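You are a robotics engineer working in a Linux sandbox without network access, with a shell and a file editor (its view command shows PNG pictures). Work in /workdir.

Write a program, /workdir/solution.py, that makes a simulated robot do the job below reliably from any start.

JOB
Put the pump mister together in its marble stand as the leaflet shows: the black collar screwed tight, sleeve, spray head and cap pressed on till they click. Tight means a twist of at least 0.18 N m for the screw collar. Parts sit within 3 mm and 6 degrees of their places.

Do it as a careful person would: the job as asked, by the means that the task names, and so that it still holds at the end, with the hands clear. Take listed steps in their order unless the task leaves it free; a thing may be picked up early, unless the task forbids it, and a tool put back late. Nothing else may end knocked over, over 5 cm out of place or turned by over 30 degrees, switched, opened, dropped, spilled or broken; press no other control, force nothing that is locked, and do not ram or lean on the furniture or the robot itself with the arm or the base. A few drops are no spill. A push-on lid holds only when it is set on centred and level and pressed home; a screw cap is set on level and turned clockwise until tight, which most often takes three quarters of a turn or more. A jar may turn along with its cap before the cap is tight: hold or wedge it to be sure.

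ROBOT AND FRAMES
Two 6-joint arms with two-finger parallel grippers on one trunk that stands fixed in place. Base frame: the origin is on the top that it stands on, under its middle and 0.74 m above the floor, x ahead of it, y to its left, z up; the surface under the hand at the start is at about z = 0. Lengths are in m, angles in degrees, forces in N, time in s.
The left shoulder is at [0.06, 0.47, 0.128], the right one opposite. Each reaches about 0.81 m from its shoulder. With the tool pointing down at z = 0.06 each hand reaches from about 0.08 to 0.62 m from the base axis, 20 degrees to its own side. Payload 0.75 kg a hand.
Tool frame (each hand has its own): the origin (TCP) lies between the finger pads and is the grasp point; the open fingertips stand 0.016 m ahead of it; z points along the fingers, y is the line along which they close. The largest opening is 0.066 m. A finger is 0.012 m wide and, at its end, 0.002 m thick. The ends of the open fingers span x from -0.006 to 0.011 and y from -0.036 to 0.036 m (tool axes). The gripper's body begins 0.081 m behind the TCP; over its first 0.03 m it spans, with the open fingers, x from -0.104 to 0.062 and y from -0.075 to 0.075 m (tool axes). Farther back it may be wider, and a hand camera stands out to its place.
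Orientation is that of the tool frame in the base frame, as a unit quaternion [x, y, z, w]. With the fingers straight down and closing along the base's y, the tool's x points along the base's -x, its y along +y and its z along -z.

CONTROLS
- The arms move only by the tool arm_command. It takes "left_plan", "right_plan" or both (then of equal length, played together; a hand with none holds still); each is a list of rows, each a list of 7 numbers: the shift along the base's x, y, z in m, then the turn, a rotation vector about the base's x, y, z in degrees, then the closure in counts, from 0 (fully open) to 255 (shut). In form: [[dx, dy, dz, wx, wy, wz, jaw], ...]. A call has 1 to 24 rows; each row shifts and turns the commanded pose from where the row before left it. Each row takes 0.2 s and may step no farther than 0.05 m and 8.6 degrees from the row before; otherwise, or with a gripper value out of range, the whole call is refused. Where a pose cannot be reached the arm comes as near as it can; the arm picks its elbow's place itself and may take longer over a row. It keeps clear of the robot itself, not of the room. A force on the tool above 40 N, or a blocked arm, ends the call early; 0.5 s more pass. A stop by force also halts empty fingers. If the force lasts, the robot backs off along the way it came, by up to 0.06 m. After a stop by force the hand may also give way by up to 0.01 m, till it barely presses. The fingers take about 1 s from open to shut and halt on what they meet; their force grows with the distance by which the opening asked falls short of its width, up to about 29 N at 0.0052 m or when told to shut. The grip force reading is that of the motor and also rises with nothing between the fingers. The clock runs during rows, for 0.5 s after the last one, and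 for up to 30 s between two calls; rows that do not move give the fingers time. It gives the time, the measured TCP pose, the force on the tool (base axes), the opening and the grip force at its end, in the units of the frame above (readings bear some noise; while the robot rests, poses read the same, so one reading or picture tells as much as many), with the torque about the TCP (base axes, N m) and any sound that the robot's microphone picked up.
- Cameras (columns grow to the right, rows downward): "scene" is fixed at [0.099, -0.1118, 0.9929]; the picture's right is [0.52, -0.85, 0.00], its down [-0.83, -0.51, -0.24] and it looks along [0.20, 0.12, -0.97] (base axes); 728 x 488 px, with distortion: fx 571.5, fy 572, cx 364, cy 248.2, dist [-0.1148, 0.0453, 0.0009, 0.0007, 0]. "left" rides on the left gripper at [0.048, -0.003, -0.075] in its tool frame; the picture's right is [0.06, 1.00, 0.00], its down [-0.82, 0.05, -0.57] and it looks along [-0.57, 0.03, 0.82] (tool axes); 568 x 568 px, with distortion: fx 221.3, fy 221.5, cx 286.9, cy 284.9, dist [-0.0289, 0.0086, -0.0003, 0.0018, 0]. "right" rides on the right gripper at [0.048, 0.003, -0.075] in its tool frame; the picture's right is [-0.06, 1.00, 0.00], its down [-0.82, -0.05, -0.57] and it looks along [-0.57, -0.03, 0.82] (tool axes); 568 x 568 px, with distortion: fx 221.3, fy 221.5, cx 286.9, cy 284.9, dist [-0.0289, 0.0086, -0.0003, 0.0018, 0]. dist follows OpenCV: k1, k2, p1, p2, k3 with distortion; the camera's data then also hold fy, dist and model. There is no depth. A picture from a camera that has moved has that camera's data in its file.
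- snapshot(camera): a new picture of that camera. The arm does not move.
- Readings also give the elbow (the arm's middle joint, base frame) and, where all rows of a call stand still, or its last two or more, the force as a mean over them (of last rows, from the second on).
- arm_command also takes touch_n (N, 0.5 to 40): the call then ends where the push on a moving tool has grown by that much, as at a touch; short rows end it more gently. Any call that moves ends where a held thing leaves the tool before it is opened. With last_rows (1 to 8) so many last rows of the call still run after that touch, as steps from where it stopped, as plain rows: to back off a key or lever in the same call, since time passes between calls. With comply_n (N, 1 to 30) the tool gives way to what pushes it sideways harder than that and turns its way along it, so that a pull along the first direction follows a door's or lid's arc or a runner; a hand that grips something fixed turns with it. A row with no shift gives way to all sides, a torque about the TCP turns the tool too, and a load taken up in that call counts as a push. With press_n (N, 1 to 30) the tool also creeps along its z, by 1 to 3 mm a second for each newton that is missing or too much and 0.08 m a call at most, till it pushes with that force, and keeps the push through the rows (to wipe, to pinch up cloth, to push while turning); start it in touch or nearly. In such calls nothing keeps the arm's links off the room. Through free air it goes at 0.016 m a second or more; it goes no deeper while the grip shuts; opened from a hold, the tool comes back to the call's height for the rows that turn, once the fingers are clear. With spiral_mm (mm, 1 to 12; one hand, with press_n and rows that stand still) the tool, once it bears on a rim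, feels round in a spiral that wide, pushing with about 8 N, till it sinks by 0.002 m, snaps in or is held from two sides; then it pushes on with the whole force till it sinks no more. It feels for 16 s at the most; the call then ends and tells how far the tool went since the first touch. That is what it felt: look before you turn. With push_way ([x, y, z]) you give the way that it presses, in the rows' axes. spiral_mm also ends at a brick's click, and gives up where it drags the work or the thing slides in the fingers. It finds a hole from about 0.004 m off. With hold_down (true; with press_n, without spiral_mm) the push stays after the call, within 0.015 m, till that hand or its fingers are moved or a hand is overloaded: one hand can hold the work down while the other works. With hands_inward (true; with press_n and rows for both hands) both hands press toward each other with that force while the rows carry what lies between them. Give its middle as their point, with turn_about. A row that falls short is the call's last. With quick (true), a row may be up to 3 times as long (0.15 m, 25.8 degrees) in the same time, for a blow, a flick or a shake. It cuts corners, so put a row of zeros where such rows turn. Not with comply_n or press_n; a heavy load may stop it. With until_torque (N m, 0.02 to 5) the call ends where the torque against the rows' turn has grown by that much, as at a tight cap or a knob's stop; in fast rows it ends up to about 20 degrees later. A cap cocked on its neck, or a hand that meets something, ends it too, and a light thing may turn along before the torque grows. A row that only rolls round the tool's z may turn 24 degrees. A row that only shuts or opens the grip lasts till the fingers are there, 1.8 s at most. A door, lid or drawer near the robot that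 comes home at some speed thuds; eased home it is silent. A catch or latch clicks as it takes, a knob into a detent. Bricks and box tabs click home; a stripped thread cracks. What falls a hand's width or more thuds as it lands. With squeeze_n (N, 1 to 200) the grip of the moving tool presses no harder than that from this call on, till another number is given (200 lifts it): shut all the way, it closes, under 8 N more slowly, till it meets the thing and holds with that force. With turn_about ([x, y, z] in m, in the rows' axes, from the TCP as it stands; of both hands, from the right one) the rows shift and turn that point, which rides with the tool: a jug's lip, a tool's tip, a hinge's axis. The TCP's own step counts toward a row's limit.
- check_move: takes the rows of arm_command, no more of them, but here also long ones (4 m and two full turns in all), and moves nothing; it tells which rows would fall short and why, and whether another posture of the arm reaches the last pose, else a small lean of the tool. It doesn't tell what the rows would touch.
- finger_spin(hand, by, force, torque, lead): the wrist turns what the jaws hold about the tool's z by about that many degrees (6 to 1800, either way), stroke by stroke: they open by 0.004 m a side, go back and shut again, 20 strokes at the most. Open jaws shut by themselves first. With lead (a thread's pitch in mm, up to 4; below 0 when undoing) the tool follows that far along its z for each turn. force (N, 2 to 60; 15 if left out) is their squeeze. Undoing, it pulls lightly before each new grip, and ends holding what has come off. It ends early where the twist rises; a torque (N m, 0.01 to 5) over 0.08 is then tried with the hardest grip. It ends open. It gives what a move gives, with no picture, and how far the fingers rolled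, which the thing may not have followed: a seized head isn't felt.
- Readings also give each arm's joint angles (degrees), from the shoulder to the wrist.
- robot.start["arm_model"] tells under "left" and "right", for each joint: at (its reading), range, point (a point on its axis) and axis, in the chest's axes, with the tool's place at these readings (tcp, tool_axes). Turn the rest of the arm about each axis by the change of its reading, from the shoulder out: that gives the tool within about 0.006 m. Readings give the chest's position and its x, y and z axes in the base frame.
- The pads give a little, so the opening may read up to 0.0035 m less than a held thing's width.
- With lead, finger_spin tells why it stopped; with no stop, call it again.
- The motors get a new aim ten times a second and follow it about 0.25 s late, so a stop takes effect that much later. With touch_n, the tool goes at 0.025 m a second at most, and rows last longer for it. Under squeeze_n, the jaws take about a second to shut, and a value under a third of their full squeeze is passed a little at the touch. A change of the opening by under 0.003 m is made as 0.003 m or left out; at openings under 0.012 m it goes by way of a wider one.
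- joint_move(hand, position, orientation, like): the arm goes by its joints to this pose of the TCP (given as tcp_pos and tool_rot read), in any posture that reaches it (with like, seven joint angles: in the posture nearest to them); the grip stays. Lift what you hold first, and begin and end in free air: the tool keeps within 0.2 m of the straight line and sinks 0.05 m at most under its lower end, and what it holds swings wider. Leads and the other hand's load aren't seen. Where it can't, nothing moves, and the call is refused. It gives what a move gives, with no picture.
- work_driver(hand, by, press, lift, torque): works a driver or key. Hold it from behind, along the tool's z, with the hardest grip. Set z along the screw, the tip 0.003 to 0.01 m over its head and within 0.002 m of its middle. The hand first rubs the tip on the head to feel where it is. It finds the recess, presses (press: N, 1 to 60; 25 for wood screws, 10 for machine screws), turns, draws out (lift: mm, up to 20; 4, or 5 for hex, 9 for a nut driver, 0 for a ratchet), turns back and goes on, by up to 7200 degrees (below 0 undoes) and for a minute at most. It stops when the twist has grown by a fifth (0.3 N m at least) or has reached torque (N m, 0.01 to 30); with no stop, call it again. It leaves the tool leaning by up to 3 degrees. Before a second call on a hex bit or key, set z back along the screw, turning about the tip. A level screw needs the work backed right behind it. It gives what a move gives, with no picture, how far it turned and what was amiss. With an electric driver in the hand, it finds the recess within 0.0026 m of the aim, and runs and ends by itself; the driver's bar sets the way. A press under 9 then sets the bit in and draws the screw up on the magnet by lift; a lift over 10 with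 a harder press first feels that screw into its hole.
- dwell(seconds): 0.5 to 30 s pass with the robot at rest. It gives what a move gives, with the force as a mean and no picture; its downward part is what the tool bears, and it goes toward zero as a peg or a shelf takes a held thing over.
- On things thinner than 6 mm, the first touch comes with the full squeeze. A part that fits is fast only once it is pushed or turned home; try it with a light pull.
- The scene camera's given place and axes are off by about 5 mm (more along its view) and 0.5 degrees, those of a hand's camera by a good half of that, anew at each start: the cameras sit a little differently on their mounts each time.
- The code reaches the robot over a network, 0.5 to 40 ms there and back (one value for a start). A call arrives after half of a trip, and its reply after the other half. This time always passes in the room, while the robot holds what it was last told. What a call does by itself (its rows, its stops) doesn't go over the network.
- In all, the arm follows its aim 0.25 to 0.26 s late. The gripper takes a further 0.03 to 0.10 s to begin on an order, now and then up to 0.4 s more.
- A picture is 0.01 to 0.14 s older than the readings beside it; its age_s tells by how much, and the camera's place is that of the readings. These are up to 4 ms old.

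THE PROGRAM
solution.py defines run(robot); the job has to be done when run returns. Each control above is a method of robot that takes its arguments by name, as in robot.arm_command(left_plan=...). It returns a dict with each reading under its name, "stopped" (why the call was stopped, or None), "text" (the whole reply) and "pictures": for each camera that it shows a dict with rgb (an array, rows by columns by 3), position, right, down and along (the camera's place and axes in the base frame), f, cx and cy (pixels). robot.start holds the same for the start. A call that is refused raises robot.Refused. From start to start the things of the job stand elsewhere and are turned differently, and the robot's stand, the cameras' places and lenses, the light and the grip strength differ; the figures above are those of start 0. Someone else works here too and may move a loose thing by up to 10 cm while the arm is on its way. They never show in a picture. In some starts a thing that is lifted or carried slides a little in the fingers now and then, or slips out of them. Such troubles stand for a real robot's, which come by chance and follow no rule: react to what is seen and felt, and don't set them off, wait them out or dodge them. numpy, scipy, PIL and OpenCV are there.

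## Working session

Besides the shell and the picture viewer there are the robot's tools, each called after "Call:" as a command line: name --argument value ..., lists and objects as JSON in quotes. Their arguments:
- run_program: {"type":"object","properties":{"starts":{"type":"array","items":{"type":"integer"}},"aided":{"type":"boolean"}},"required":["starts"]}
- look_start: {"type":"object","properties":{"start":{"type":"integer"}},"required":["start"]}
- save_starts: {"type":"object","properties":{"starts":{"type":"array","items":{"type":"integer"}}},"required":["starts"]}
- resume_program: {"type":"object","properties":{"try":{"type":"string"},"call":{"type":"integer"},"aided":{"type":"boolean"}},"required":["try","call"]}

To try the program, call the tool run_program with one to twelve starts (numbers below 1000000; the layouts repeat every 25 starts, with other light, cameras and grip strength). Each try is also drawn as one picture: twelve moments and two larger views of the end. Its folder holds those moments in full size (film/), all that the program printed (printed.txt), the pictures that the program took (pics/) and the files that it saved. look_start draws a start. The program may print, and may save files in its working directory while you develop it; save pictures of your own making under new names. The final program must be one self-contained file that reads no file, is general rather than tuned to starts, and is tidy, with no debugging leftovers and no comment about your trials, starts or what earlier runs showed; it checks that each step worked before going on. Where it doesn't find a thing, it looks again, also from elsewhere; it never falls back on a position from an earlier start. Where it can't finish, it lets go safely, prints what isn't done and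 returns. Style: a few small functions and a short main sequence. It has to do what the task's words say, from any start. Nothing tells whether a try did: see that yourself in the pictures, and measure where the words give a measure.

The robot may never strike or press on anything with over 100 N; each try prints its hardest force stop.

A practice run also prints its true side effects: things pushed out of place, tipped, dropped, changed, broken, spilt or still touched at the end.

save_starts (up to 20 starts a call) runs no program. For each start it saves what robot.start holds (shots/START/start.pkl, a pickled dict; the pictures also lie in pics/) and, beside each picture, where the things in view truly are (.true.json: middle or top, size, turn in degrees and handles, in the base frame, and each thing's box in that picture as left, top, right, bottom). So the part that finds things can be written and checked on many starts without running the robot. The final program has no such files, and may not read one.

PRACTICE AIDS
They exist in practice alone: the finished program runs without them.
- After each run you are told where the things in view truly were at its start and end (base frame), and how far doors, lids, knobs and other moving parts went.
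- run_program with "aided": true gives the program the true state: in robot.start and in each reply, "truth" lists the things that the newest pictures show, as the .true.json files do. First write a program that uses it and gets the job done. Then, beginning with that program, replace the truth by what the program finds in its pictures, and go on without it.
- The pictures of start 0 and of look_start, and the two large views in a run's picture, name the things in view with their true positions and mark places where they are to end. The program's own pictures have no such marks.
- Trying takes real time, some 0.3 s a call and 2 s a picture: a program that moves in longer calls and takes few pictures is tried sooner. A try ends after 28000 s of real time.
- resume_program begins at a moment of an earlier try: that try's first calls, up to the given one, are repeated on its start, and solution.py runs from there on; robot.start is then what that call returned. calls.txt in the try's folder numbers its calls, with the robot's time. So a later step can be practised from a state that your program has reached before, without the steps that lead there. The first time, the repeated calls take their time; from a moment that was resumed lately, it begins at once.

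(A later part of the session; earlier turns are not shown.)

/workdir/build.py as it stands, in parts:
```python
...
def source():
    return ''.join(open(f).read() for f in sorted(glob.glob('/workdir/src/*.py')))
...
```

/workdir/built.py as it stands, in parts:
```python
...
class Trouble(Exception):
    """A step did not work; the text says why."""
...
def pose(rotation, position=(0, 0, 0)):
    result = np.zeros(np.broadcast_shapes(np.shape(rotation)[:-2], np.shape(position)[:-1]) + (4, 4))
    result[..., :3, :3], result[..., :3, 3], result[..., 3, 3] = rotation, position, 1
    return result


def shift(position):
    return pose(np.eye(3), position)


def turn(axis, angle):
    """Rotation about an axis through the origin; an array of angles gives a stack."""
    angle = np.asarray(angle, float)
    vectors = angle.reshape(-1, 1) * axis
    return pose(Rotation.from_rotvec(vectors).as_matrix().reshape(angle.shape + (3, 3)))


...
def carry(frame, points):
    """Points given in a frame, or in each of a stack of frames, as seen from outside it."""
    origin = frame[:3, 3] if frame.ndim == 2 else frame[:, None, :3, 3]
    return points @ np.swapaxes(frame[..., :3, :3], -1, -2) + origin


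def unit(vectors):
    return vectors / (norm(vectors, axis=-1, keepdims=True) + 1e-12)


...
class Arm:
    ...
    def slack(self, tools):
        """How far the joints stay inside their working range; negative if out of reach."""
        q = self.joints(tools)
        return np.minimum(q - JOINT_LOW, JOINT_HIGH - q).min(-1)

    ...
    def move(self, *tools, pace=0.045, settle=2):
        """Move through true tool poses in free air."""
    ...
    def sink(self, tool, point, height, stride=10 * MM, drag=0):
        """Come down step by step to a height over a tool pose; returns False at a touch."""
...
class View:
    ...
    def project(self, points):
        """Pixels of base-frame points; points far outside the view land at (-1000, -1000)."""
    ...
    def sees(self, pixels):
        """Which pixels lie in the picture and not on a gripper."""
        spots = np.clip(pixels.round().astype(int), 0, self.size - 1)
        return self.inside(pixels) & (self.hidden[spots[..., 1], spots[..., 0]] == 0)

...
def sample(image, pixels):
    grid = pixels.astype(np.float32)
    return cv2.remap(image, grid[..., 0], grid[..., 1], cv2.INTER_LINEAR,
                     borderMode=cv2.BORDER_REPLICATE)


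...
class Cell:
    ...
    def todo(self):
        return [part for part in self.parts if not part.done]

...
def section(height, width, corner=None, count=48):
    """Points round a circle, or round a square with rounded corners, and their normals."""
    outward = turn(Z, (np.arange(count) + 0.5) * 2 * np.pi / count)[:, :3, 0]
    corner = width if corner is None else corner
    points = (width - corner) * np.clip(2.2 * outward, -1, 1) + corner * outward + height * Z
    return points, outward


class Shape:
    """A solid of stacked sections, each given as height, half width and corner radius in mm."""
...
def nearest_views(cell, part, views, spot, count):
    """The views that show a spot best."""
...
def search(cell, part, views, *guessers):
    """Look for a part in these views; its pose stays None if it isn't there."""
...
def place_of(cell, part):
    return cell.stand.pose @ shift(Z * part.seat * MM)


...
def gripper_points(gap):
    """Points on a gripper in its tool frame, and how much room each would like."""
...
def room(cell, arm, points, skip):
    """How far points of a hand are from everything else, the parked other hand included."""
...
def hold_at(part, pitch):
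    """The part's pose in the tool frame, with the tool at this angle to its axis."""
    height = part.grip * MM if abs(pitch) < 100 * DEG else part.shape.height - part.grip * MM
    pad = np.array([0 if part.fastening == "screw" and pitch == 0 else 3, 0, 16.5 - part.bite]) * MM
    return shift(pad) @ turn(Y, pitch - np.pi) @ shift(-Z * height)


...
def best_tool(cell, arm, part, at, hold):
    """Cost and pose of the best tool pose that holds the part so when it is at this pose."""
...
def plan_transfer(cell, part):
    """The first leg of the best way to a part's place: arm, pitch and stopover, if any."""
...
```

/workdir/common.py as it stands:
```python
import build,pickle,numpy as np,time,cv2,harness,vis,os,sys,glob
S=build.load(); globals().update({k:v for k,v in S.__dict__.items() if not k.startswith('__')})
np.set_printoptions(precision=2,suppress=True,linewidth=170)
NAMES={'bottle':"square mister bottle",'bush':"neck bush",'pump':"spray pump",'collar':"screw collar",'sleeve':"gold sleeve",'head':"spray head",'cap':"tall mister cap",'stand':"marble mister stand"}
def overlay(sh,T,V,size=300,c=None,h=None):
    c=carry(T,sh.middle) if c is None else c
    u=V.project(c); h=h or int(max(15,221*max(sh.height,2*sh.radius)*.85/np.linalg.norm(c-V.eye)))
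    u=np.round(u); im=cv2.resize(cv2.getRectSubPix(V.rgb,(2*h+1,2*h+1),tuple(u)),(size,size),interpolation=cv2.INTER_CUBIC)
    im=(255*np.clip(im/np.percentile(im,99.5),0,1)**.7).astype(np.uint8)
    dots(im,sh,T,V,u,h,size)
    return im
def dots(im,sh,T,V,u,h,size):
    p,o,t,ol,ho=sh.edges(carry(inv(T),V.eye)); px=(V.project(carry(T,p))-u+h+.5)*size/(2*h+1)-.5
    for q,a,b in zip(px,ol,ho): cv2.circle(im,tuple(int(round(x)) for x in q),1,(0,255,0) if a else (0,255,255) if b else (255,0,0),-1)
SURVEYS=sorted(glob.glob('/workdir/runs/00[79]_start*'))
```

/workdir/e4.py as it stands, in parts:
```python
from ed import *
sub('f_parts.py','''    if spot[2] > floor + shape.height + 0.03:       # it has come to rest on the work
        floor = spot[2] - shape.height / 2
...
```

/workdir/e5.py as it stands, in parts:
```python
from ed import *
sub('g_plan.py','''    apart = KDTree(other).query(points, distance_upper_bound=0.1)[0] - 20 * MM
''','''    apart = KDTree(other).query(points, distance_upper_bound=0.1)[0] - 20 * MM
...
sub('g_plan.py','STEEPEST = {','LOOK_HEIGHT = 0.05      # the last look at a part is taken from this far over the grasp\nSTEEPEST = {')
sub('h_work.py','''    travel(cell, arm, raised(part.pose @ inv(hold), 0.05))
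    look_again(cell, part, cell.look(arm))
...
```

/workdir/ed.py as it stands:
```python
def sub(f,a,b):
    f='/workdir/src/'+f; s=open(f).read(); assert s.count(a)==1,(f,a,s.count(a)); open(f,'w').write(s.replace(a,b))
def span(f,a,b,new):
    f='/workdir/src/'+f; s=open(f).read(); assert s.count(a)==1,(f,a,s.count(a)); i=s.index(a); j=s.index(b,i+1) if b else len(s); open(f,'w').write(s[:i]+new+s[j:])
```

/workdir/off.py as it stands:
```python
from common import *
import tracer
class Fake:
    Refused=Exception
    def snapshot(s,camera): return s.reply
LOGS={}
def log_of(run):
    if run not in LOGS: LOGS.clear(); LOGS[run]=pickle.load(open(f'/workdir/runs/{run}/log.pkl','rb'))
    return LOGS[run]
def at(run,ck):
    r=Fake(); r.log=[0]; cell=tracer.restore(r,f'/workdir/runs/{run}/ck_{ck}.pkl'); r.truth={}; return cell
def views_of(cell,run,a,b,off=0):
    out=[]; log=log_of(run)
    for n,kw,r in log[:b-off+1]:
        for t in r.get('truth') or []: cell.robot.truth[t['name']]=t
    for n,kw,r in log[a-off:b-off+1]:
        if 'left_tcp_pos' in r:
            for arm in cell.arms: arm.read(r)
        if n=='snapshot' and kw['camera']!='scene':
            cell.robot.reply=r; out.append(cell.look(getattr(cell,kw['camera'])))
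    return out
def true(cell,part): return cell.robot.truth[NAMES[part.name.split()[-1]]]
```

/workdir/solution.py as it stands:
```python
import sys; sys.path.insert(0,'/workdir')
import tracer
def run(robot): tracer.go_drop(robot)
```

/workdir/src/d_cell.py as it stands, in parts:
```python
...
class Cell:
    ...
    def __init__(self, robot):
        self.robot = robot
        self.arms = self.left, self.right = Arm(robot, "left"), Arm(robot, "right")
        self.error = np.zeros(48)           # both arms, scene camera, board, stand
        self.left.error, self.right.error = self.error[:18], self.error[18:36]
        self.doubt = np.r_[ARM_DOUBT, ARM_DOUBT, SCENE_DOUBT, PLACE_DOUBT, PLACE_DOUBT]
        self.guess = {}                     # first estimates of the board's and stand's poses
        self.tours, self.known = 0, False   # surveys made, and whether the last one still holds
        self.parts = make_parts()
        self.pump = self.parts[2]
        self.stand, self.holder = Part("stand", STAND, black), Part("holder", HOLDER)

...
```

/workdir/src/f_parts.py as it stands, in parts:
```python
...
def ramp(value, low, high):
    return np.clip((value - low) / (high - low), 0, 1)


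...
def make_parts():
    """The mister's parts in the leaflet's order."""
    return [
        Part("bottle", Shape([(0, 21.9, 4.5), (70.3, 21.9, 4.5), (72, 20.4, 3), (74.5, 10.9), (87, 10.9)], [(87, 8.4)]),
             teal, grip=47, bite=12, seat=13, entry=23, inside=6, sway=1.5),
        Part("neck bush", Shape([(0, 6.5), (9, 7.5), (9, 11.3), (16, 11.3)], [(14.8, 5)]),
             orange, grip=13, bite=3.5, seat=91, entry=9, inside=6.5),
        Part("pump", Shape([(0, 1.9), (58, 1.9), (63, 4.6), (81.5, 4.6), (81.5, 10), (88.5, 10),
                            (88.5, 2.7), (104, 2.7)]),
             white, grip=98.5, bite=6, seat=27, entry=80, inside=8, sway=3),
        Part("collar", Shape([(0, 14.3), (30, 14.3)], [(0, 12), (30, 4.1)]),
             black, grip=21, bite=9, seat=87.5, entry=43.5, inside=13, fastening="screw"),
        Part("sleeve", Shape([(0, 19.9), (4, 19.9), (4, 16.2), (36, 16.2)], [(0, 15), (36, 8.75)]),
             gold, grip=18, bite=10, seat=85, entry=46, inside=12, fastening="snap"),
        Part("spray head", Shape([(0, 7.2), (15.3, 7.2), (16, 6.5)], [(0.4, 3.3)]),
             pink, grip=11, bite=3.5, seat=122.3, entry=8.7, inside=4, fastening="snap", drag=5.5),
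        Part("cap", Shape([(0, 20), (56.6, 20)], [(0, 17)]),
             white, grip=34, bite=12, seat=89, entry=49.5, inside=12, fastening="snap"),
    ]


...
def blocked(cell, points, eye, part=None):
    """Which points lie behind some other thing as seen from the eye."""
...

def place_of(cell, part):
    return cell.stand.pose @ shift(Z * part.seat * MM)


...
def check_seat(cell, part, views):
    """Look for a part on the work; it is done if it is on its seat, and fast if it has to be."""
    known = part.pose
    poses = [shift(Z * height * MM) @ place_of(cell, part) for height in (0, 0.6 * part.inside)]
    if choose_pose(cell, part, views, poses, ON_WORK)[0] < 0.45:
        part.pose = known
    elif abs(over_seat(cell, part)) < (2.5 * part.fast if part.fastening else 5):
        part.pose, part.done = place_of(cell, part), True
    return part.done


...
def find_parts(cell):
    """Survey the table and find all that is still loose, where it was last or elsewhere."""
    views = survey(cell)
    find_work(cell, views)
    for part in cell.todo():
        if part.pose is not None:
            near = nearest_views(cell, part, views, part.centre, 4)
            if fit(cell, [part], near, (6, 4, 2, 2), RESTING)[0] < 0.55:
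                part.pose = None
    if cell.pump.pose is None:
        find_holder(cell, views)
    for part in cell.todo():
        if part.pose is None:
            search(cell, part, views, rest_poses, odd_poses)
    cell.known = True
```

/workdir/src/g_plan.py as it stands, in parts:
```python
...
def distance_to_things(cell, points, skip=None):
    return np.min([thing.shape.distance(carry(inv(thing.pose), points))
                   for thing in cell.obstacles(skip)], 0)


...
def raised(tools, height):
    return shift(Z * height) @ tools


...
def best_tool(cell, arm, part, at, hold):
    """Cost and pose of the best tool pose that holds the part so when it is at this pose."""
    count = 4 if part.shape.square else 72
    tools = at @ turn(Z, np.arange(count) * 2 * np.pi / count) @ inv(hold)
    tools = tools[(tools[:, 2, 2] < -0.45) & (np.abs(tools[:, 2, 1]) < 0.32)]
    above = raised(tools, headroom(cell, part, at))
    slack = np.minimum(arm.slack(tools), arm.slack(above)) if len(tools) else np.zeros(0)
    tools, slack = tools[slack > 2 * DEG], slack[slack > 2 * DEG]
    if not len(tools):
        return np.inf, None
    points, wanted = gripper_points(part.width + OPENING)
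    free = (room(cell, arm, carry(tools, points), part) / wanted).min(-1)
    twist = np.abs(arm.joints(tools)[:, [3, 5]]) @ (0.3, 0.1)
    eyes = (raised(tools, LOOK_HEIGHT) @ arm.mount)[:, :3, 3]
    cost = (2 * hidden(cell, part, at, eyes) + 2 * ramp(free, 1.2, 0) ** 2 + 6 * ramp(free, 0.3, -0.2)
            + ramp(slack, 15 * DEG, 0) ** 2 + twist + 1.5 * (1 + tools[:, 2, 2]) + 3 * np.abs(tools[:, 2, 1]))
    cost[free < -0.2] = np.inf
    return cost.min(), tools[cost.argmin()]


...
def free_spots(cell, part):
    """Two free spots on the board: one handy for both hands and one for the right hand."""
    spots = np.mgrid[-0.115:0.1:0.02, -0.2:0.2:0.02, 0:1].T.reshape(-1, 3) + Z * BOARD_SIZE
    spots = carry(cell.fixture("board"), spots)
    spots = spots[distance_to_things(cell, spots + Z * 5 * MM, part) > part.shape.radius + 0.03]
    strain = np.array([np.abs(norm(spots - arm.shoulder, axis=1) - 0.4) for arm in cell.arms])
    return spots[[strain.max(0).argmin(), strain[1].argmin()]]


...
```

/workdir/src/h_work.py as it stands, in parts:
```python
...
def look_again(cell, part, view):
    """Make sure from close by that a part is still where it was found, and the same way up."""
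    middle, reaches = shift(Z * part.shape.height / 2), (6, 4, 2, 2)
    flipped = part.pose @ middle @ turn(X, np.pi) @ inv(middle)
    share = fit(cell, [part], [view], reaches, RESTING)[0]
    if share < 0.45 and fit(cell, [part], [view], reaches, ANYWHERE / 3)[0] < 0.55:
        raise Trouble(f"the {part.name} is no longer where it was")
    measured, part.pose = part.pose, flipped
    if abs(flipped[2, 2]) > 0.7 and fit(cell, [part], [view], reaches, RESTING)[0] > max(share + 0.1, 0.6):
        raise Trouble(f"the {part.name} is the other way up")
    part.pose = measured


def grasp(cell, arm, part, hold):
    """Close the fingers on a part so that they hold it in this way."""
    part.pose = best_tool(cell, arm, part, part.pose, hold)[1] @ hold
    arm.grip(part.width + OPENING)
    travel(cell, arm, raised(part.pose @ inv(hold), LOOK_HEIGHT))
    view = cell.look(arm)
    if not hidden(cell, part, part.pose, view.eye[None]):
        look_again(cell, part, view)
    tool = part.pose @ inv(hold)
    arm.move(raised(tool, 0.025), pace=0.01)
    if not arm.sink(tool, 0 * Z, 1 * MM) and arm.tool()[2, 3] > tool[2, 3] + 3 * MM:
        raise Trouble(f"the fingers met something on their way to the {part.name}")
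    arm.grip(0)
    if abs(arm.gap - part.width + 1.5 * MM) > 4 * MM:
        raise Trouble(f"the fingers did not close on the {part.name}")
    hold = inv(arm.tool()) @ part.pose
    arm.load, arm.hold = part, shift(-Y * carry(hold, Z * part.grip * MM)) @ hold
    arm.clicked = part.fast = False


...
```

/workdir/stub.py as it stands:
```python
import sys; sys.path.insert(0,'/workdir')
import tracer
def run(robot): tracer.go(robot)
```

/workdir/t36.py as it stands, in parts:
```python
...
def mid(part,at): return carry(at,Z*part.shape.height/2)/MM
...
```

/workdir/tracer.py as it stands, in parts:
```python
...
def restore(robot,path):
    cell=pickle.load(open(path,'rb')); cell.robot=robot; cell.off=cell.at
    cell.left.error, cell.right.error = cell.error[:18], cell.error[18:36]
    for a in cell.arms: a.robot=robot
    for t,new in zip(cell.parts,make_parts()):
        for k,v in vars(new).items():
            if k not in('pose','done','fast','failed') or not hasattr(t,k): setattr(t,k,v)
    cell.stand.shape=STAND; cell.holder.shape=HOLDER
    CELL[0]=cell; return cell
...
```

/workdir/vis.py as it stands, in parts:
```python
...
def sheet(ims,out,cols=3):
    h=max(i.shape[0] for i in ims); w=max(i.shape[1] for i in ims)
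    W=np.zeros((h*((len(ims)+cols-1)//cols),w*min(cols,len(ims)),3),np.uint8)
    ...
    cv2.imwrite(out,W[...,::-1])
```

```bash
cd /workdir; cat t36.py; cat > t41.py <<'E'
from off import *
# cap up/down views
run='035_start68'; ims=[]
for ck,a,b in (('496',449,496),('624',577,624),('737',690,737)):
    cell=at(run,ck); views=views_of(cell,run,a,b); part=cell.parts[6]
    near=nearest_views(cell,part,views,part.centre,4)
    for v in near:
        c=part.centre; u=np.round(v.project(c)); h=int(max(15,221*.05/norm(c-v.eye)))
        im=cv2.resize(cv2.getRectSubPix(v.rgb,(2*h+1,2*h+1),tuple(u)),(300,300),interpolation=cv2.INTER_CUBIC)
        ims.append(np.clip(im,0,255).astype(np.uint8))
    P=part.pose; mid=shift(Z*part.shape.height/2); F=P@mid@turn(X,np.pi)@inv(mid)
    for p in (P,F):
        part.pose=p; print(ck,fit(cell,[part],near,(5,3,2,2),RESTING))
vis.sheet(ims,'tmp.png',4)
E
python3 t41.py
```

```text
from off import *
import re
def case(a):
    run,end=a.split(':'); end=int(end); cks=sorted(int(re.search(r'ck_(\d+)',f).group(1)) for f in glob.glob(f'runs/{run}/ck_*.pkl')); ck=max(c for c in cks if c<end)
    cell=at(run,ck); views=views_of(cell,run,ck+1,end); part=cell.todo()[0]; part.pose=None
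    for p in cell.parts: p.failed=[]
    return cell,views,part,true(cell,part)
CASES='034_start50:200 034_start52:101 034_start56:476 034_start60:102 034_start63:102 034_start68:158 034_start55:414'.split()
def mid(part,at): return carry(at,Z*part.shape.height/2)/MM
if __name__=='__main__':
  for a in sys.argv[1:] or CASES:
    cell,views,part,t=case(a); print(a,part.name,np.array(t['centre'])/MM,t['tilt'])
    for k,spot in enumerate(blobs(cell,part,views,3)):
        near=nearest_views(cell,part,views,spot,4); sh=part.shape; t0=time.time()
        poses=[shift(spot)@turn(Z,yaw)@turn(Y,tilt)@turn(Z,spin)@shift(-sh.middle) for tilt in np.arange(0,181,30)*DEG for yaw in np.linspace(0,2*np.pi,int(12*np.sin(tilt))+1,endpoint=False) for spin in np.arange(3 if sh.square else 1)*30*DEG]
        r=choose_pose(cell,part,near,poses); part.pose=None
        print('   ',(spot/MM).round(),len(poses),'%.2f'%r[0],None if r[2] is None else (mid(part,r[2]).round(),round(np.arccos(r[2][2,2])/DEG)),'%.0fs'%(time.time()-t0),flush=True)
        if r[0]>.6: break
496 (np.float64(0.9119654826636419), np.float64(162.44861643042745))
496 (np.float64(0.8229769238538849), np.float64(128.11529721017868))
624 (np.float64(0.6291244624692643), np.float64(39.96224099141551))
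624 (np.float64(0.7109334056708447), np.float64(85.503103402217))
737 (np.float64(0.8370334574983557), np.float64(130.3006042626731))
737 (np.float64(0.7521080729521589), np.float64(133.92728790372996))
```

View /workdir/tmp.png

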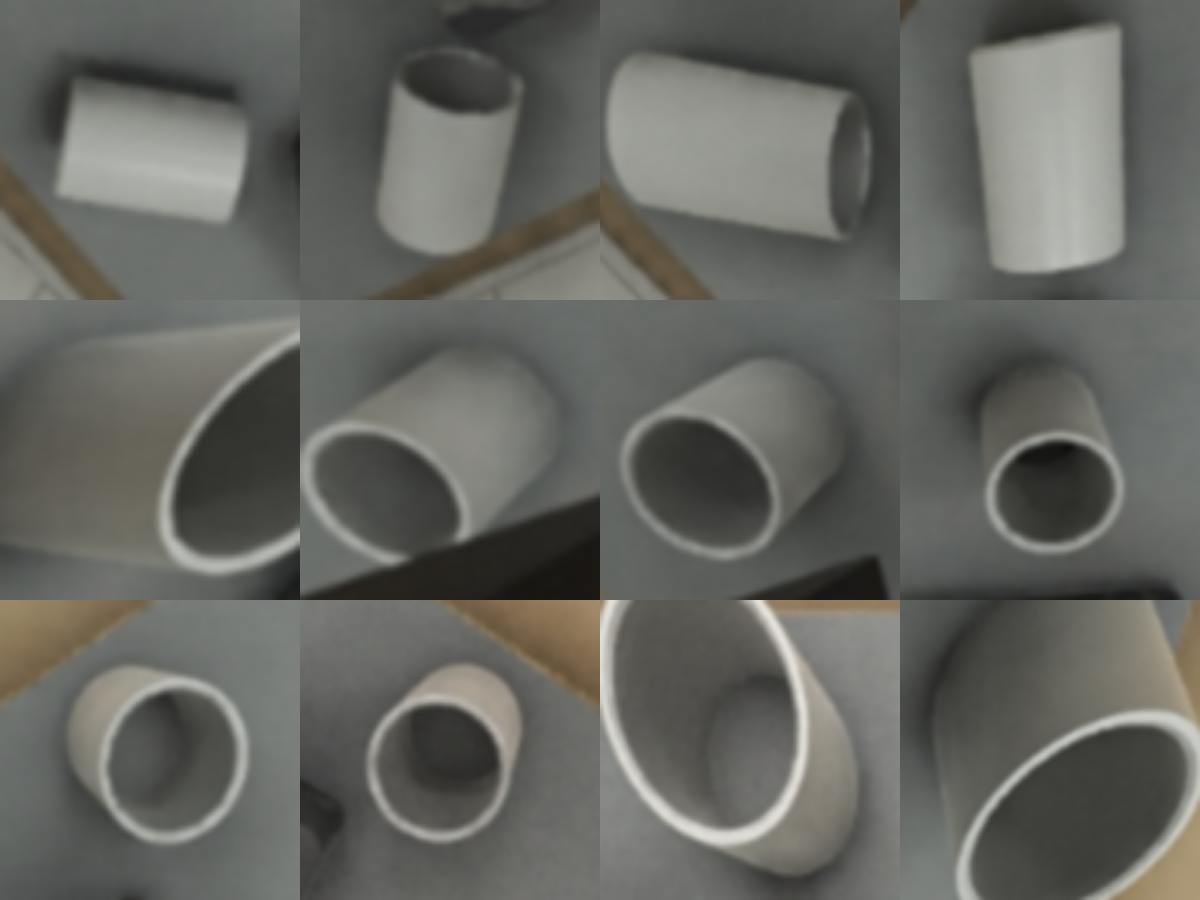

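```bash
cd /workdir; cat > t42.py <<'E'
from off import *
run='035_start68'
for ck,a,b in (('496',449,496),('624',577,624),('737',690,737),('850',803,850),('962',915,962),('432',1,36)):
    cell=at(run,ck if ck!='432' else '36'); views=views_of(cell,run,a,b); part=cell.parts[6]
    near=nearest_views(cell,part,views,part.centre,4)
    P=part.pose; mid=shift(Z*part.shape.height/2); F=P@mid@turn(X,np.pi)@inv(mid)
    print(ck,'model up',P[:3,2],true(cell,part)['tilt'],{k:v for k,v in true(cell,part).items() if k in('up','axis','turn')})
    for r in (17,17.5,18,18.5):
        part.shape=Shape([(0, 20), (56.6, 20)], [(0, r)]); o=[]
        for p in (P,F):
            part.pose=p; fit(cell,[part],near,(10,6,3)); o+=fit(cell,[part],near,(5,3,2,2))
        print('   ',r,np.array(o))
E
python3 t42.py
```

```text
496 model up [-0.75  0.66  0.  ] 90 {}
    17 [  0.92 163.21   0.83 128.81]
    17.5 [  0.91 162.96   0.85 135.79]
    18 [  0.91 162.84   0.87 143.99]
    18.5 [  0.91 162.24   0.88 149.59]
624 model up [-0. -0.  1.] 180 {}
    17 [ 0.65 47.19  0.7  81.79]
    17.5 [ 0.65 47.19  0.72 88.82]
    18 [ 0.65 47.19  0.63 54.42]
    18.5 [ 0.65 47.19  0.63 51.92]
737 model up [-0. -0.  1.] 180 {}
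    17 [  0.84 130.69   0.76 137.11]
    17.5 [  0.84 130.69   0.86 190.17]
    18 [  0.84 130.69   0.82 170.04]
    18.5 [  0.84 130.69   0.72 119.05]
850 model up [-0. -0.  1.] 180 {}
    17 [  0.81 105.12   0.81 142.93]
    17.5 [  0.81 105.12   0.84 157.95]
    18 [  0.81 105.12   0.81 143.69]
    18.5 [  0.81 105.12   0.68  86.72]
962 model up [0.77 0.63 0.  ] 90 {}
    17 [  0.84 159.85   0.85 143.04]
    17.5 [  0.84 162.07   0.85 142.24]
    18 [  0.84 161.83   0.85 144.3 ]
    18.5 [  0.85 164.09   0.85 144.96]
432 model up [0. 0. 1.] 0 {}
    17 [  0.87 128.72   0.66  76.3 ]
    17.5 [  0.87 128.72   0.65  74.13]
    18 [  0.87 128.72   0.67  83.46]
    18.5 [  0.87 128.72   0.74 113.19]
```

```bash
cd /workdir; cat > t43.py <<'E'
from off import *
import re
def votes(part, views):
    out=[]
    for sign, height in ((-1, 0), (1, part.shape.height)):
        rings = np.array([carry(part.pose, section(height, share * part.shape.radius)[0]) for share in (0.93, 0.6)])
        for view in views:
            facing = sign * part.pose[:3, 2] @ unit(view.eye - rings[0].mean(0))
            pixels = view.project(rings)
            rim, inside = sample(view.light, pixels)
            seen = view.sees(pixels).all(0)
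            if facing>.2 and seen.any(): out.append((sign,round(facing,2),int(seen.sum()),round(float(np.median(np.log(rim/inside)[seen])),2)))
    return [tuple(map(float,o)) for o in out]
cases=[('035_start68',str(b),a,b) for a,b in ((449,496),(577,624),(690,737),(803,850),(915,962))]
for d in sorted(glob.glob('runs/033*')):
    ck=min(int(re.search(r'ck_(\d+)',f).group(1)) for f in glob.glob(d+'/ck_*.pkl')); cases.append((d[5:],str(ck),1,ck))
for run,ck,a,b in cases:
    cell=at(run,ck); views=views_of(cell,run,a,b); part=cell.parts[6]
    near=nearest_views(cell,part,views,part.centre,4)
    print(run,ck,true(cell,part)['tilt'],votes(part,near),flush=True)
E
python3 t43.py
```

```text
035_start68 496 90 [(1.0, 0.53, 48.0, 0.31), (1.0, 0.28, 48.0, 0.13)]
035_start68 624 180 [(1.0, 0.71, 35.0, 1.01), (1.0, 0.73, 33.0, 0.79), (1.0, 0.83, 48.0, 0.8), (1.0, 0.87, 48.0, 1.0)]
035_start68 737 180 [(1.0, 0.95, 48.0, 0.69), (1.0, 0.96, 48.0, 0.75), (1.0, 0.94, 46.0, 0.75), (1.0, 0.78, 48.0, 0.98)]
035_start68 850 180 [(1.0, 0.61, 48.0, 1.03), (1.0, 0.8, 48.0, 0.91), (1.0, 0.98, 48.0, 0.62), (1.0, 0.98, 48.0, 0.8)]
035_start68 962 90 [(1.0, 0.21, 48.0, 0.02)]
033_start11 36 0 [(1.0, 0.44, 48.0, -0.05), (1.0, 0.86, 48.0, -0.06), (1.0, 0.95, 48.0, -0.08), (1.0, 0.94, 48.0, -0.02)]
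033_start16 36 0 [(1.0, 0.53, 48.0, -0.09), (1.0, 0.8, 48.0, -0.14), (1.0, 0.89, 48.0, -0.05), (1.0, 1.0, 48.0, -0.06)]
033_start19 36 0 [(1.0, 0.94, 48.0, -0.07), (1.0, 0.68, 48.0, -0.1), (1.0, 0.89, 48.0, -0.05), (1.0, 0.87, 48.0, -0.0)]
033_start23 36 0 [(1.0, 0.58, 48.0, -0.12), (1.0, 0.68, 39.0, -0.09), (1.0, 0.54, 34.0, -0.13), (1.0, 0.86, 48.0, -0.1)]
033_start3 36 0 [(1.0, 0.73, 48.0, -0.06), (1.0, 0.79, 48.0, -0.1), (1.0, 0.85, 48.0, -0.02), (1.0, 1.0, 48.0, -0.05)]
033_start40 36 0 [(1.0, 0.69, 48.0, -0.04), (1.0, 0.7, 48.0, -0.07), (1.0, 0.87, 48.0, -0.02), (1.0, 0.99, 48.0, -0.04)]
033_start41 36 0 [(1.0, 0.54, 48.0, -0.05), (1.0, 0.8, 48.0, -0.12), (1.0, 0.9, 48.0, -0.07), (1.0, 1.0, 48.0, -0.05)]
033_start42 36 0 [(1.0, 0.52, 48.0, -0.1), (1.0, 0.36, 48.0, -0.09), (1.0, 0.88, 48.0, -0.03), (1.0, 0.93, 48.0, -0.0)]
033_start43 36 0 [(1.0, 0.76, 48.0, -0.1), (1.0, 0.76, 48.0, -0.08), (1.0, 0.89, 48.0, -0.04), (1.0, 0.99, 48.0, -0.06)]
033_start44 36 0 [(1.0, 0.95, 48.0, -0.07), (1.0, 0.89, 48.0, -0.13), (1.0, 0.69, 48.0, -0.06), (1.0, 0.87, 48.0, -0.0)]
033_start8 36 0 [(1.0, 0.66, 48.0, -0.06), (1.0, 0.71, 48.0, -0.08), (1.0, 0.9, 48.0, -0.06), (1.0, 0.93, 48.0, -0.07)]
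033_start9 36 0 [(1.0, 0.7, 48.0, -0.08), (1.0, 0.73, 48.0, -0.03), (1.0, 0.83, 48.0, -0.05), (1.0, 0.98, 48.0, -0.07)]
```

```bash
cd /workdir; cat t28.py; python3 t28.py > /tmp/t28_before.txt 2>&1; tail -30 /tmp/t28_before.txt
```

```text
from off import *
run=sys.argv[1]; cell=at(run,int(sys.argv[2])); p=cell.todo()[0]; goal=place_of(cell,p)
t=time.time(); a=grasp_costs(cell,p,p.pose); b=grasp_costs(cell,p,goal,True); print(time.time()-t)
o=np.argsort(PITCHES)
for k in (0,1): print(' '.join(f'{PITCHES[n]/DEG:.0f}:{a[k,n]:.1f}+{b[k,n]:.1f}' for n in o if np.isfinite(a[k,n])))
arm,pitch,tg=plan_transfer(cell,p); hold=hold_at(p,pitch); c,tool=best_tool(cell,arm,p,p.pose,hold); print(arm.side,round(np.arctan2(-hold[0,2],-hold[2,2])/DEG),tg is None,'z',tool[:3,2],'x',tool[:3,0])
pts,w=gripper_points(p.width+.012); rm=room(cell,arm,carry(tool,pts),p); k=(rm/w).argmin(); print(rm[k]/MM,pts[k]/MM,carry(tool,pts[k])/MM)
Traceback (most recent call last):
  File "/workdir/t28.py", line 2, in <module>
    run=sys.argv[1]; cell=at(run,int(sys.argv[2])); p=cell.todo()[0]; goal=place_of(cell,p)
        ~~~~~~~~^^^
IndexError: list index out of range
```

```bash
cd /workdir; nproc; cat > t44.py <<'E'
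from off import *
import re
from multiprocessing import Pool
def job(a):
    run,ck=a
    cell=at(run,ck); p=cell.todo()[0]
    try: arm,pitch,tg=plan_transfer(cell,p)
    except Trouble as e: return f'{run} {ck} {p.name} TROUBLE'
    hold=hold_at(p,pitch); pts,w=gripper_points(p.width+OPENING); o=[]
    for P in (p.pose,place_of(cell,p) if tg is None else tg):
        c,tool=best_tool(cell,arm,p,P,hold); rm=room(cell,arm,carry(tool,pts),p); o+=['c%.1f free %.1f slack %.0f'%(c,(rm/w).min(),arm.slack(tool)/DEG)]
    return f'{run} {ck} {p.name} {arm.side} {pitch/DEG:.0f} '+('goal' if tg is None else str((tg[:2,3]/MM).round()))+' '+' | '.join(o)
jobs=[]
for d in sorted(glob.glob('runs/03[35]*')):
    for l in open(d+'/dev.txt'):
        m=re.match(r'(\d+) == advance',l)
        if m: jobs.append((d[5:],m.group(1)))
with Pool(4) as P:
    for r in P.imap(job,jobs): print(r,flush=True)
E
export OMP_NUM_THREADS=1; time python3 t44.py > /tmp/plan_before.txt 2>&1; wc -l /tmp/plan_before.txt; grep -c goal /tmp/plan_before.txt; grep -E "free (-|0\.)" /tmp/plan_before.txt
```

```text
2
107 /tmp/plan_before.txt
66
033_start11 275 spray head left -135 [227.  -4.] c1.0 free 1.1 slack 19 | c2.5 free 0.3 slack 6
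033_start11 305 spray head left 53 [233.   2.] c3.2 free 0.2 slack 34 | c1.1 free 1.3 slack 13
033_start11 392 spray head right 53 [233.   2.] c1.6 free 0.4 slack 12 | c1.1 free 1.4 slack 13
033_start16 249 spray head right 60 [ 379. -260.] c1.4 free 0.4 slack 33 | c1.3 free 0.9 slack 20
033_start19 70 neck bush left 30 goal c2.4 free 0.3 slack 9 | c0.2 free 2.5 slack 34
033_start19 265 spray head right 10 goal c0.3 free 0.9 slack 25 | c0.0 free 2.3 slack 44
033_start23 396 cap left -20 goal c0.8 free 0.7 slack 23 | c0.5 free 2.2 slack 15
033_start3 99 neck bush right 37 goal c1.3 free 0.6 slack 10 | c0.3 free 2.5 slack 13
033_start41 257 spray head right 60 [ 378. -263.] c1.1 free 0.5 slack 31 | c1.4 free 0.9 slack 24
real	0m23.842s
user	0m46.190s
sys	0m0.759s
```

```bash
cd /workdir; tail -42 /tmp/plan_before.txt
```

```text
033_start42 235 collar right 0 goal c0.0 free 1.3 slack 43 | c0.0 free 2.1 slack 37
033_start42 294 sleeve right 0 goal c0.0 free 2.7 slack 39 | c0.0 free 1.5 slack 37
033_start42 343 spray head right 0 goal c0.0 free 2.5 slack 25 | c0.0 free 2.2 slack 34
033_start42 375 cap right 0 goal c0.0 free 2.1 slack 43 | c0.0 free 2.4 slack 36
033_start43 36 bottle right 0 goal c0.1 free 4.3 slack 18 | c0.1 free 3.6 slack 34
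033_start43 62 neck bush left 20 goal c0.1 free 2.2 slack 23 | c0.1 free 2.5 slack 27
033_start43 86 pump left 30 goal c0.2 free 3.4 slack 30 | c0.2 free 3.4 slack 36
033_start43 138 collar right 0 goal c0.0 free 4.0 slack 36 | c0.0 free 2.1 slack 36
033_start43 195 sleeve left 30 goal c0.4 free 1.3 slack 17 | c0.2 free 1.8 slack 34
033_start43 249 spray head right 0 goal c0.0 free 1.6 slack 44 | c0.0 free 2.2 slack 30
033_start43 276 cap right 0 goal c0.0 free 2.1 slack 35 | c0.0 free 2.4 slack 33
033_start44 36 bottle left 20 goal c0.3 free 4.4 slack 45 | c0.2 free 3.5 slack 22
multiprocessing.pool.RemoteTraceback: 
"""
Traceback (most recent call last):
  File "/workdir/t44.py", line 7, in job
    try: arm,pitch,tg=plan_transfer(cell,p)
                      ~~~~~~~~~~~~~^^^^^^^^
  File "/workdir/built.py", line 1218, in plan_transfer
    costs = [grasp_costs(cell, part, poses[0]), grasp_costs(cell, part, poses[1], True)]
             ~~~~~~~~~~~^^^^^^^^^^^^^^^^^^^^^^
  File "/workdir/built.py", line 1191, in grasp_costs
    costs[k, n] = best_tool(cell, arm, part, at, hold_at(part, pitch))[0]
                  ~~~~~~~~~^^^^^^^^^^^^^^^^^^^^^^^^^^^^^^^^^^^^^^^^^^^
  File "/workdir/built.py", line 1168, in best_tool
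    tools = at @ turn(Z, np.arange(count) * 2 * np.pi / count) @ inv(hold)
            ~~~^~~~~~~~~~~~~~~~~~~~~~~~~~~~~~~~~~~~~~~~~~~~~~~
ValueError: matmul: Input operand 0 does not have enough dimensions (has 0, gufunc core with signature (n?,k),(k,m?)->(n?,m?) requires 1)
"""

The above exception was the direct cause of the following exception:

Traceback (most recent call last):
  File "/workdir/t44.py", line 19, in <module>
    for r in P.imap(job,jobs): print(r,flush=True)
             ~~~~~~^^^^^^^^^^
ValueError: matmul: Input operand 0 does not have enough dimensions (has 0, gufunc core with signature (n?,k),(k,m?)->(n?,m?) requires 1)
```

```bash
cd /workdir; export OMP_NUM_THREADS=1; sed -i "s/    try: arm,pitch,tg=plan_transfer/    if p.pose is None: return ''\n    try: arm,pitch,tg=plan_transfer/" t44.py; python3 t44.py > /tmp/plan_before.txt 2>&1
python3 - <<'E'
from ed import *
sub('g_plan.py',"2 * ramp(free, 1.2, 0) ** 2","3 * ramp(free, 1.5, 0) ** 2")
sub('g_plan.py','''    spots = spots[distance_to_things(cell, spots + Z * 5 * MM, part) > part.shape.radius + 0.03]
    strain = np.array([np.abs(norm(spots - arm.shoulder, axis=1) - 0.4) for arm in cell.arms])
    return spots[[strain.max(0).argmin(), strain[1].argmin()]]
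''','''    free = distance_to_things(cell, spots + Z * 5 * MM, part) - part.shape.radius
    strain = np.array([np.abs(norm(spots - arm.shoulder, axis=1) - 0.4) for arm in cell.arms])
    strain += 0.5 * ramp(free, 0.055, 0) ** 2
    return spots[[strain.max(0).argmin(), strain[1].argmin()]]
''')
sub('f_parts.py',"[(0, 17)]","[(0, 17.5)]")
sub('f_parts.py',"(2.5 * part.fast if","(3.5 * part.fast if")
sub('f_parts.py','''def place_of(cell, part):''','''def flipped(part):
    """The part's pose with its two ends swapped."""
    middle = shift(Z * part.shape.height / 2)
    return part.pose @ middle @ turn(X, np.pi) @ inv(middle)


def open_at_top(cell, cup, views):
    """Whether a cup's opening, which is darker than its rim, is at the end taken for its top."""
    votes = 0
    for sign, height in ((-1, 0), (1, cup.shape.height)):
        rim, inside = (carry(cup.pose, section(height, share * cup.shape.radius)[0]) for share in (0.93, 0.6))
        for view in views:
            facing = sign * cup.pose[:3, 2] @ unit(view.eye - rim.mean(0))
            pixels = view.project(np.array([rim, inside]))
            seen = view.sees(pixels).all(0) & ~blocked(cell, rim, view.eye, cup)
            contrast = -np.diff(np.log(sample(view.light, pixels) + 1), axis=0)[0]
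            votes += sign * max(facing - 0.3, 0) * np.clip(contrast[seen] - 0.06, -0.1, 0.1).sum()
    return votes > 0


def place_of(cell, part):''')
sub('f_parts.py','''            search(cell, part, views, rest_poses, odd_poses)
    cell.known = True''','''            search(cell, part, views, rest_poses, odd_poses)
    if cell.cap.pose is not None and open_at_top(cell, cell.cap, views):
        cell.cap.pose = flipped(cell.cap)
    cell.known = True''')
sub('d_cell.py',"self.pump = self.parts[2]","self.pump, self.cap = self.parts[2], self.parts[6]")
sub('h_work.py','''    middle, reaches = shift(Z * part.shape.height / 2), (6, 4, 2, 2)
    flipped = part.pose @ middle @ turn(X, np.pi) @ inv(middle)
''','''    reaches, other_way = (6, 4, 2, 2), flipped(part)
''')
sub('h_work.py','''    measured, part.pose = part.pose, flipped
    if abs(flipped[2, 2]) > 0.7 and''','''    measured, part.pose = part.pose, other_way
    if abs(other_way[2, 2]) > 0.7 and''')
sub('h_work.py','''def grasp(cell, arm, part, hold):''','''def reach_down(arm, tool):
    """Come down to a tool pose, and once more if the joints stick or jump on the way."""
    for stride, drag in ((10, 0), (4, 3)):
        arm.move(raised(tool, 0.025), pace=0.01)
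        arm.sink(tool, 0 * Z, 1 * MM, stride * MM, drag)
        if abs((arm.tool() - tool)[2, 3]) < 3 * MM:
            return True
    return False


def grasp(cell, arm, part, hold):''')
sub('h_work.py','''    tool = part.pose @ inv(hold)
    arm.move(raised(tool, 0.025), pace=0.01)
    if not arm.sink(tool, 0 * Z, 1 * MM) and arm.tool()[2, 3] > tool[2, 3] + 3 * MM:
        raise Trouble(f"the fingers met something on their way to the {part.name}")
''','''    if not reach_down(arm, part.pose @ inv(hold)):
        raise Trouble(f"the fingers did not get down to the {part.name}")
''')
E
sed -i "s/    cell.stand.shape=STAND; cell.holder.shape=HOLDER/    cell.stand.shape=STAND; cell.holder.shape=HOLDER; cell.cap=cell.parts[6]/" tracer.py
python3 -c "import tracer"; python3 t44.py > /tmp/plan_after.txt 2>&1; diff <(cut -d' ' -f1-7 /tmp/plan_before.txt | sed 's/ c[0-9].*//') <(cut -d' ' -f1-7 /tmp/plan_after.txt| sed 's/ c[0-9].*//') | grep -c '^>' ; python3 - <<'E'
import re
for a,b in zip(open('/tmp/plan_before.txt'),open('/tmp/plan_after.txt')):
    if re.sub(r'c\d\.\d','',a)!=re.sub(r'c\d\.\d','',b) and (re.search(r'free (-|0\.)',a+b) or '[' in a+b or 'TROUBLE' in a+b): print(a.rstrip()); print('   ->',b.split(' ',2)[2].rstrip())
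E
```

```text
27
033_start11 139 collar right 53 [233.   2.] c0.7 free 1.3 slack 26 | c1.1 free 1.6 slack 14
   -> collar right 53 [233.  42.] c0.7 free 1.3 slack 26 | c1.1 free 1.8 slack 11
033_start11 275 spray head left -135 [227.  -4.] c1.0 free 1.1 slack 19 | c2.5 free 0.3 slack 6
   -> spray head left -135 [227.  16.] c1.2 free 1.1 slack 19 | c3.0 free 0.3 slack 12
033_start11 305 spray head left 53 [233.   2.] c3.2 free 0.2 slack 34 | c1.1 free 1.3 slack 13
   -> spray head left 53 [233.  22.] c4.1 free 0.2 slack 34 | c1.1 free 1.4 slack 15
033_start11 367 spray head right 90 [238.  -4.] c0.1 free 1.1 slack 30 | c0.1 free 1.2 slack 30
   -> spray head right 90 [227.  16.] c0.2 free 1.1 slack 30 | c0.1 free 1.2 slack 26
033_start11 392 spray head right 53 [233.   2.] c1.6 free 0.4 slack 12 | c1.1 free 1.4 slack 13
   -> spray head right 53 [233.  22.] c2.3 free 0.4 slack 12 | c1.1 free 1.4 slack 11
033_start23 36 bottle left -90 [260.  65.] c0.1 free 2.9 slack 34 | c0.2 free 1.9 slack 37
   -> bottle left -90 [261.  85.] c0.1 free 2.9 slack 34 | c0.2 free 2.2 slack 41
033_start23 181 collar right 53 [ 312. -182.] c0.6 free 1.3 slack 30 | c1.0 free 1.4 slack 29
   -> collar right -45 [234.  38.] c1.1 free 1.2 slack 30 | c0.8 free 1.6 slack 14
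033_start3 36 bottle right -90 [262.  65.] c0.2 free 2.8 slack 23 | c0.1 free 1.9 slack 25
   -> bottle right -90 [262.  85.] c0.2 free 2.8 slack 23 | c0.1 free 2.3 slack 20
033_start3 99 neck bush right 37 goal c1.3 free 0.6 slack 10 | c0.3 free 2.5 slack 13
   -> neck bush right -37 goal c1.5 free 0.8 slack 11 | c0.6 free 2.5 slack 17
033_start41 257 spray head right 60 [ 378. -263.] c1.1 free 0.5 slack 31 | c1.4 free 0.9 slack 24
   -> spray head right 53 [ 378. -263.] c2.2 free 0.4 slack 34 | c1.1 free 1.4 slack 28
033_start8 250 pump right -60 goal c2.2 free 0.3 slack 15 | c1.1 free 2.6 slack 27
   -> pump right -90 [290.  89.] c0.2 free 1.2 slack 20 | c0.1 free 1.7 slack 24
033_start8 361 sleeve right -10 goal c0.7 free 0.9 slack 12 | c0.1 free 1.6 slack 26
   -> sleeve right -20 goal c0.8 free 0.9 slack 13 | c0.3 free 1.6 slack 25
033_start9 64 neck bush right 30 goal c0.6 free 0.9 slack 11 | c0.2 free 2.5 slack 25
   -> neck bush right 37 goal c0.7 free 1.1 slack 17 | c0.3 free 2.5 slack 14
033_start9 144 collar right 90 [ 359. -256.] c0.1 free 1.8 slack 42 | c0.1 free 1.5 slack 42
   -> collar left 90 [243.  54.] c0.1 free 1.8 slack 16 | c0.1 free 1.7 slack 38
033_start9 171 collar right 60 [ 374. -256.] c0.3 free 1.2 slack 31 | c1.2 free 1.3 slack 24
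   -> collar right 60 [ 374. -256.] c0.4 free 1.2 slack 31 | c1.3 free 1.4 slack 24
033_start9 253 collar right -127 [ 359. -256.] c1.0 free 1.4 slack 21 | c0.8 free 1.3 slack 17
   -> collar right 135 [222.  33.] c0.7 free 1.6 slack 39 | c1.1 free 1.2 slack 13
033_start9 283 collar right 60 [ 374. -256.] c0.3 free 1.1 slack 31 | c1.2 free 1.3 slack 24
   -> collar right -45 [ 374. -256.] c1.1 free 1.2 slack 9 | c0.7 free 1.6 slack 38
035_start54 92 bottle left -120 [ 213. -131.] c0.3 free 1.7 slack 33 | c0.5 free 1.7 slack 15
   -> bottle left -90 [265.  -5.] c0.1 free 3.1 slack 37 | c0.1 free 2.6 slack 36
035_start54 418 collar left 0 [239.   2.] c0.0 free 2.4 slack 43 | c0.0 free 1.3 slack 32
   -> collar left 0 [238.  42.] c0.0 free 2.4 slack 43 | c0.0 free 1.9 slack 39
035_start54 508 sleeve left 20 goal c0.5 free 0.8 slack 35 | c0.1 free 1.6 slack 28
   -> sleeve left 30 goal c0.8 free 1.0 slack 20 | c0.2 free 1.8 slack 34
035_start56 394 sleeve right 90 [ 364. -248.] c0.2 free 1.5 slack 27 | c0.2 free 2.5 slack 45
   -> sleeve right 90 [ 384. -248.] c0.2 free 1.5 slack 27 | c0.2 free 2.5 slack 47
035_start57 36 bottle right -90 [259.  66.] c0.4 free 0.8 slack 30 | c0.1 free 1.9 slack 25
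   -> bottle left -105 [259.  86.] c0.2 free 2.1 slack 34 | c0.3 free 2.2 slack 41
035_start57 343 collar right 53 [232.  -1.] c0.6 free 1.3 slack 13 | c1.0 free 1.4 slack 15
   -> collar right 53 [ 332. -201.] c0.7 free 1.3 slack 13 | c1.1 free 1.4 slack 24
035_start57 504 sleeve right 120 [220.   7.] c0.2 free 1.3 slack 23 | c0.3 free 1.6 slack 26
   -> sleeve right 120 [220.  47.] c0.3 free 1.3 slack 23 | c0.3 free 2.2 slack 31
035_start60 399 collar right 60 [ 239. -126.] c0.5 free 1.3 slack 10 | c1.2 free 1.1 slack 26
   -> collar left -45 [240.  34.] c1.1 free 1.2 slack 20 | c0.7 free 1.6 slack 18
035_start60 520 spray head right 105 [ 330. -206.] c3.8 free 0.2 slack 23 | c0.5 free 0.8 slack 29
   -> spray head left 105 [245.  20.] c4.4 free 0.2 slack 34 | c1.0 free 0.8 slack 36
035_start60 582 spray head left 105 [245.  -0.] c4.1 free 0.1 slack 34 | c0.6 free 0.7 slack 33
   -> spray head left 105 [245.  20.] c5.0 free 0.1 slack 34 | c1.0 free 0.8 slack 36
035_start60 641 spray head right 105 [ 330. -206.] c4.8 free 0.1 slack 22 | c0.5 free 0.8 slack 29
   -> spray head left 105 [245.  20.] c5.5 free 0.1 slack 34 | c1.0 free 0.8 slack 36
035_start60 708 spray head right -90 [245.  -0.] c0.1 free 1.2 slack 39 | c0.1 free 1.2 slack 31
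   -> spray head right -90 [245.  20.] c0.2 free 1.2 slack 39 | c0.1 free 1.2 slack 27
035_start60 732 spray head left 53 [240.  -6.] c1.6 free 0.4 slack 11 | c1.1 free 1.2 slack 15
   -> spray head left 53 [240.  14.] c2.4 free 0.4 slack 11 | c1.1 free 1.4 slack 14
035_start68 212 neck bush left -20 goal c1.3 free 0.7 slack 18 | c0.4 free 2.5 slack 21
   -> neck bush left -20 goal c1.7 free 0.9 slack 20 | c0.4 free 2.5 slack 21
035_start68 496 cap right -90 [ 317. -182.] c0.1 free 2.7 slack 32 | c0.2 free 2.4 slack 43
   -> cap right -90 [258.  78.] c0.1 free 2.7 slack 32 | c0.0 free 2.3 slack 19
035_start68 1024 cap left -37 goal c2.6 free 0.4 slack 33 | c0.7 free 2.3 slack 24
   -> cap right 105 [217.  38.] c0.2 free 1.7 slack 36 | c0.1 free 2.2 slack 29
035_start68 1087 cap right 90 [ 317. -182.] c0.3 free 0.8 slack 26 | c0.2 free 2.4 slack 43
   -> cap right 105 [217.  38.] c0.2 free 1.7 slack 36 | c0.1 free 2.2 slack 29
035_start71 428 spray head right 53 [232.   0.] c1.7 free 0.4 slack 23 | c1.1 free 1.4 slack 13
   -> spray head right 53 [232.  20.] c2.5 free 0.4 slack 23 | c1.2 free 1.4 slack 11
```

```bash
cd /workdir; cat > t45.py <<'E'
from off import *
import re
cases=[('035_start68',str(b),a,b) for a,b in ((449,496),(577,624),(690,737),(803,850),(915,962),(977,1024))]
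for d in sorted(glob.glob('runs/03[35]*')):
    ck=min(int(re.search(r'ck_(\d+)',f).group(1)) for f in glob.glob(d+'/ck_*.pkl')); cases.append((d[5:],str(ck),1,ck))
import inspect
src=build.source(); i=src.index('def open_at_top'); j=src.index('def place_of'); exec(src[i:j].replace('votes > 0','votes'))
for run,ck,a,b in cases:
    cell=at(run,ck); views=views_of(cell,run,a,b); part=cell.parts[6]
    t=time.time(); v=open_at_top(cell,part,views); P=part.pose; part.pose=flipped(part)
    print(run,ck,true(cell,part)['tilt'],P[2,2].round(),'%.2f %.2f'%(v,open_at_top(cell,part,views)),'%.1fs'%(time.time()-t),flush=True)
E
python3 t45.py; cp stub.py solution.py
```

```text
035_start68 496 90 0.0 6.76 -6.76 0.1s
035_start68 624 180 1.0 18.59 -18.59 0.1s
035_start68 737 180 1.0 29.60 -29.60 0.1s
035_start68 850 180 1.0 16.90 -16.90 0.1s
035_start68 962 90 0.0 -4.57 4.57 0.1s
035_start68 1024 90 -0.0 -0.83 0.83 0.1s
033_start11 36 0 1.0 -14.71 14.71 0.1s
033_start16 36 0 1.0 -19.57 19.57 0.1s
033_start19 36 0 1.0 -26.81 26.81 0.1s
033_start23 36 0 1.0 -12.50 12.50 0.1s
033_start3 36 0 1.0 -16.34 16.34 0.1s
033_start40 36 0 1.0 -15.41 15.41 0.1s
033_start41 36 0 1.0 -18.64 18.64 0.1s
033_start42 36 0 1.0 -6.45 6.45 0.1s
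033_start43 36 0 1.0 -18.28 18.28 0.1s
033_start44 36 0 1.0 -27.00 27.00 0.0s
033_start8 36 0 1.0 -16.00 16.00 0.1s
033_start9 36 0 1.0 -15.77 15.77 0.1s
035_start52 36 0 1.0 -20.30 20.30 0.1s
035_start54 36 0 1.0 -15.69 15.69 0.1s
035_start56 36 0 1.0 -15.77 15.77 0.1s
035_start57 36 0 1.0 -15.23 15.23 0.1s
035_start60 36 0 1.0 -15.26 15.26 0.1s
035_start63 36 0 1.0 -17.48 17.48 0.1s
035_start68 36 0 1.0 -17.32 17.32 0.1s
035_start71 36 0 1.0 -22.47 22.47 0.1s
```

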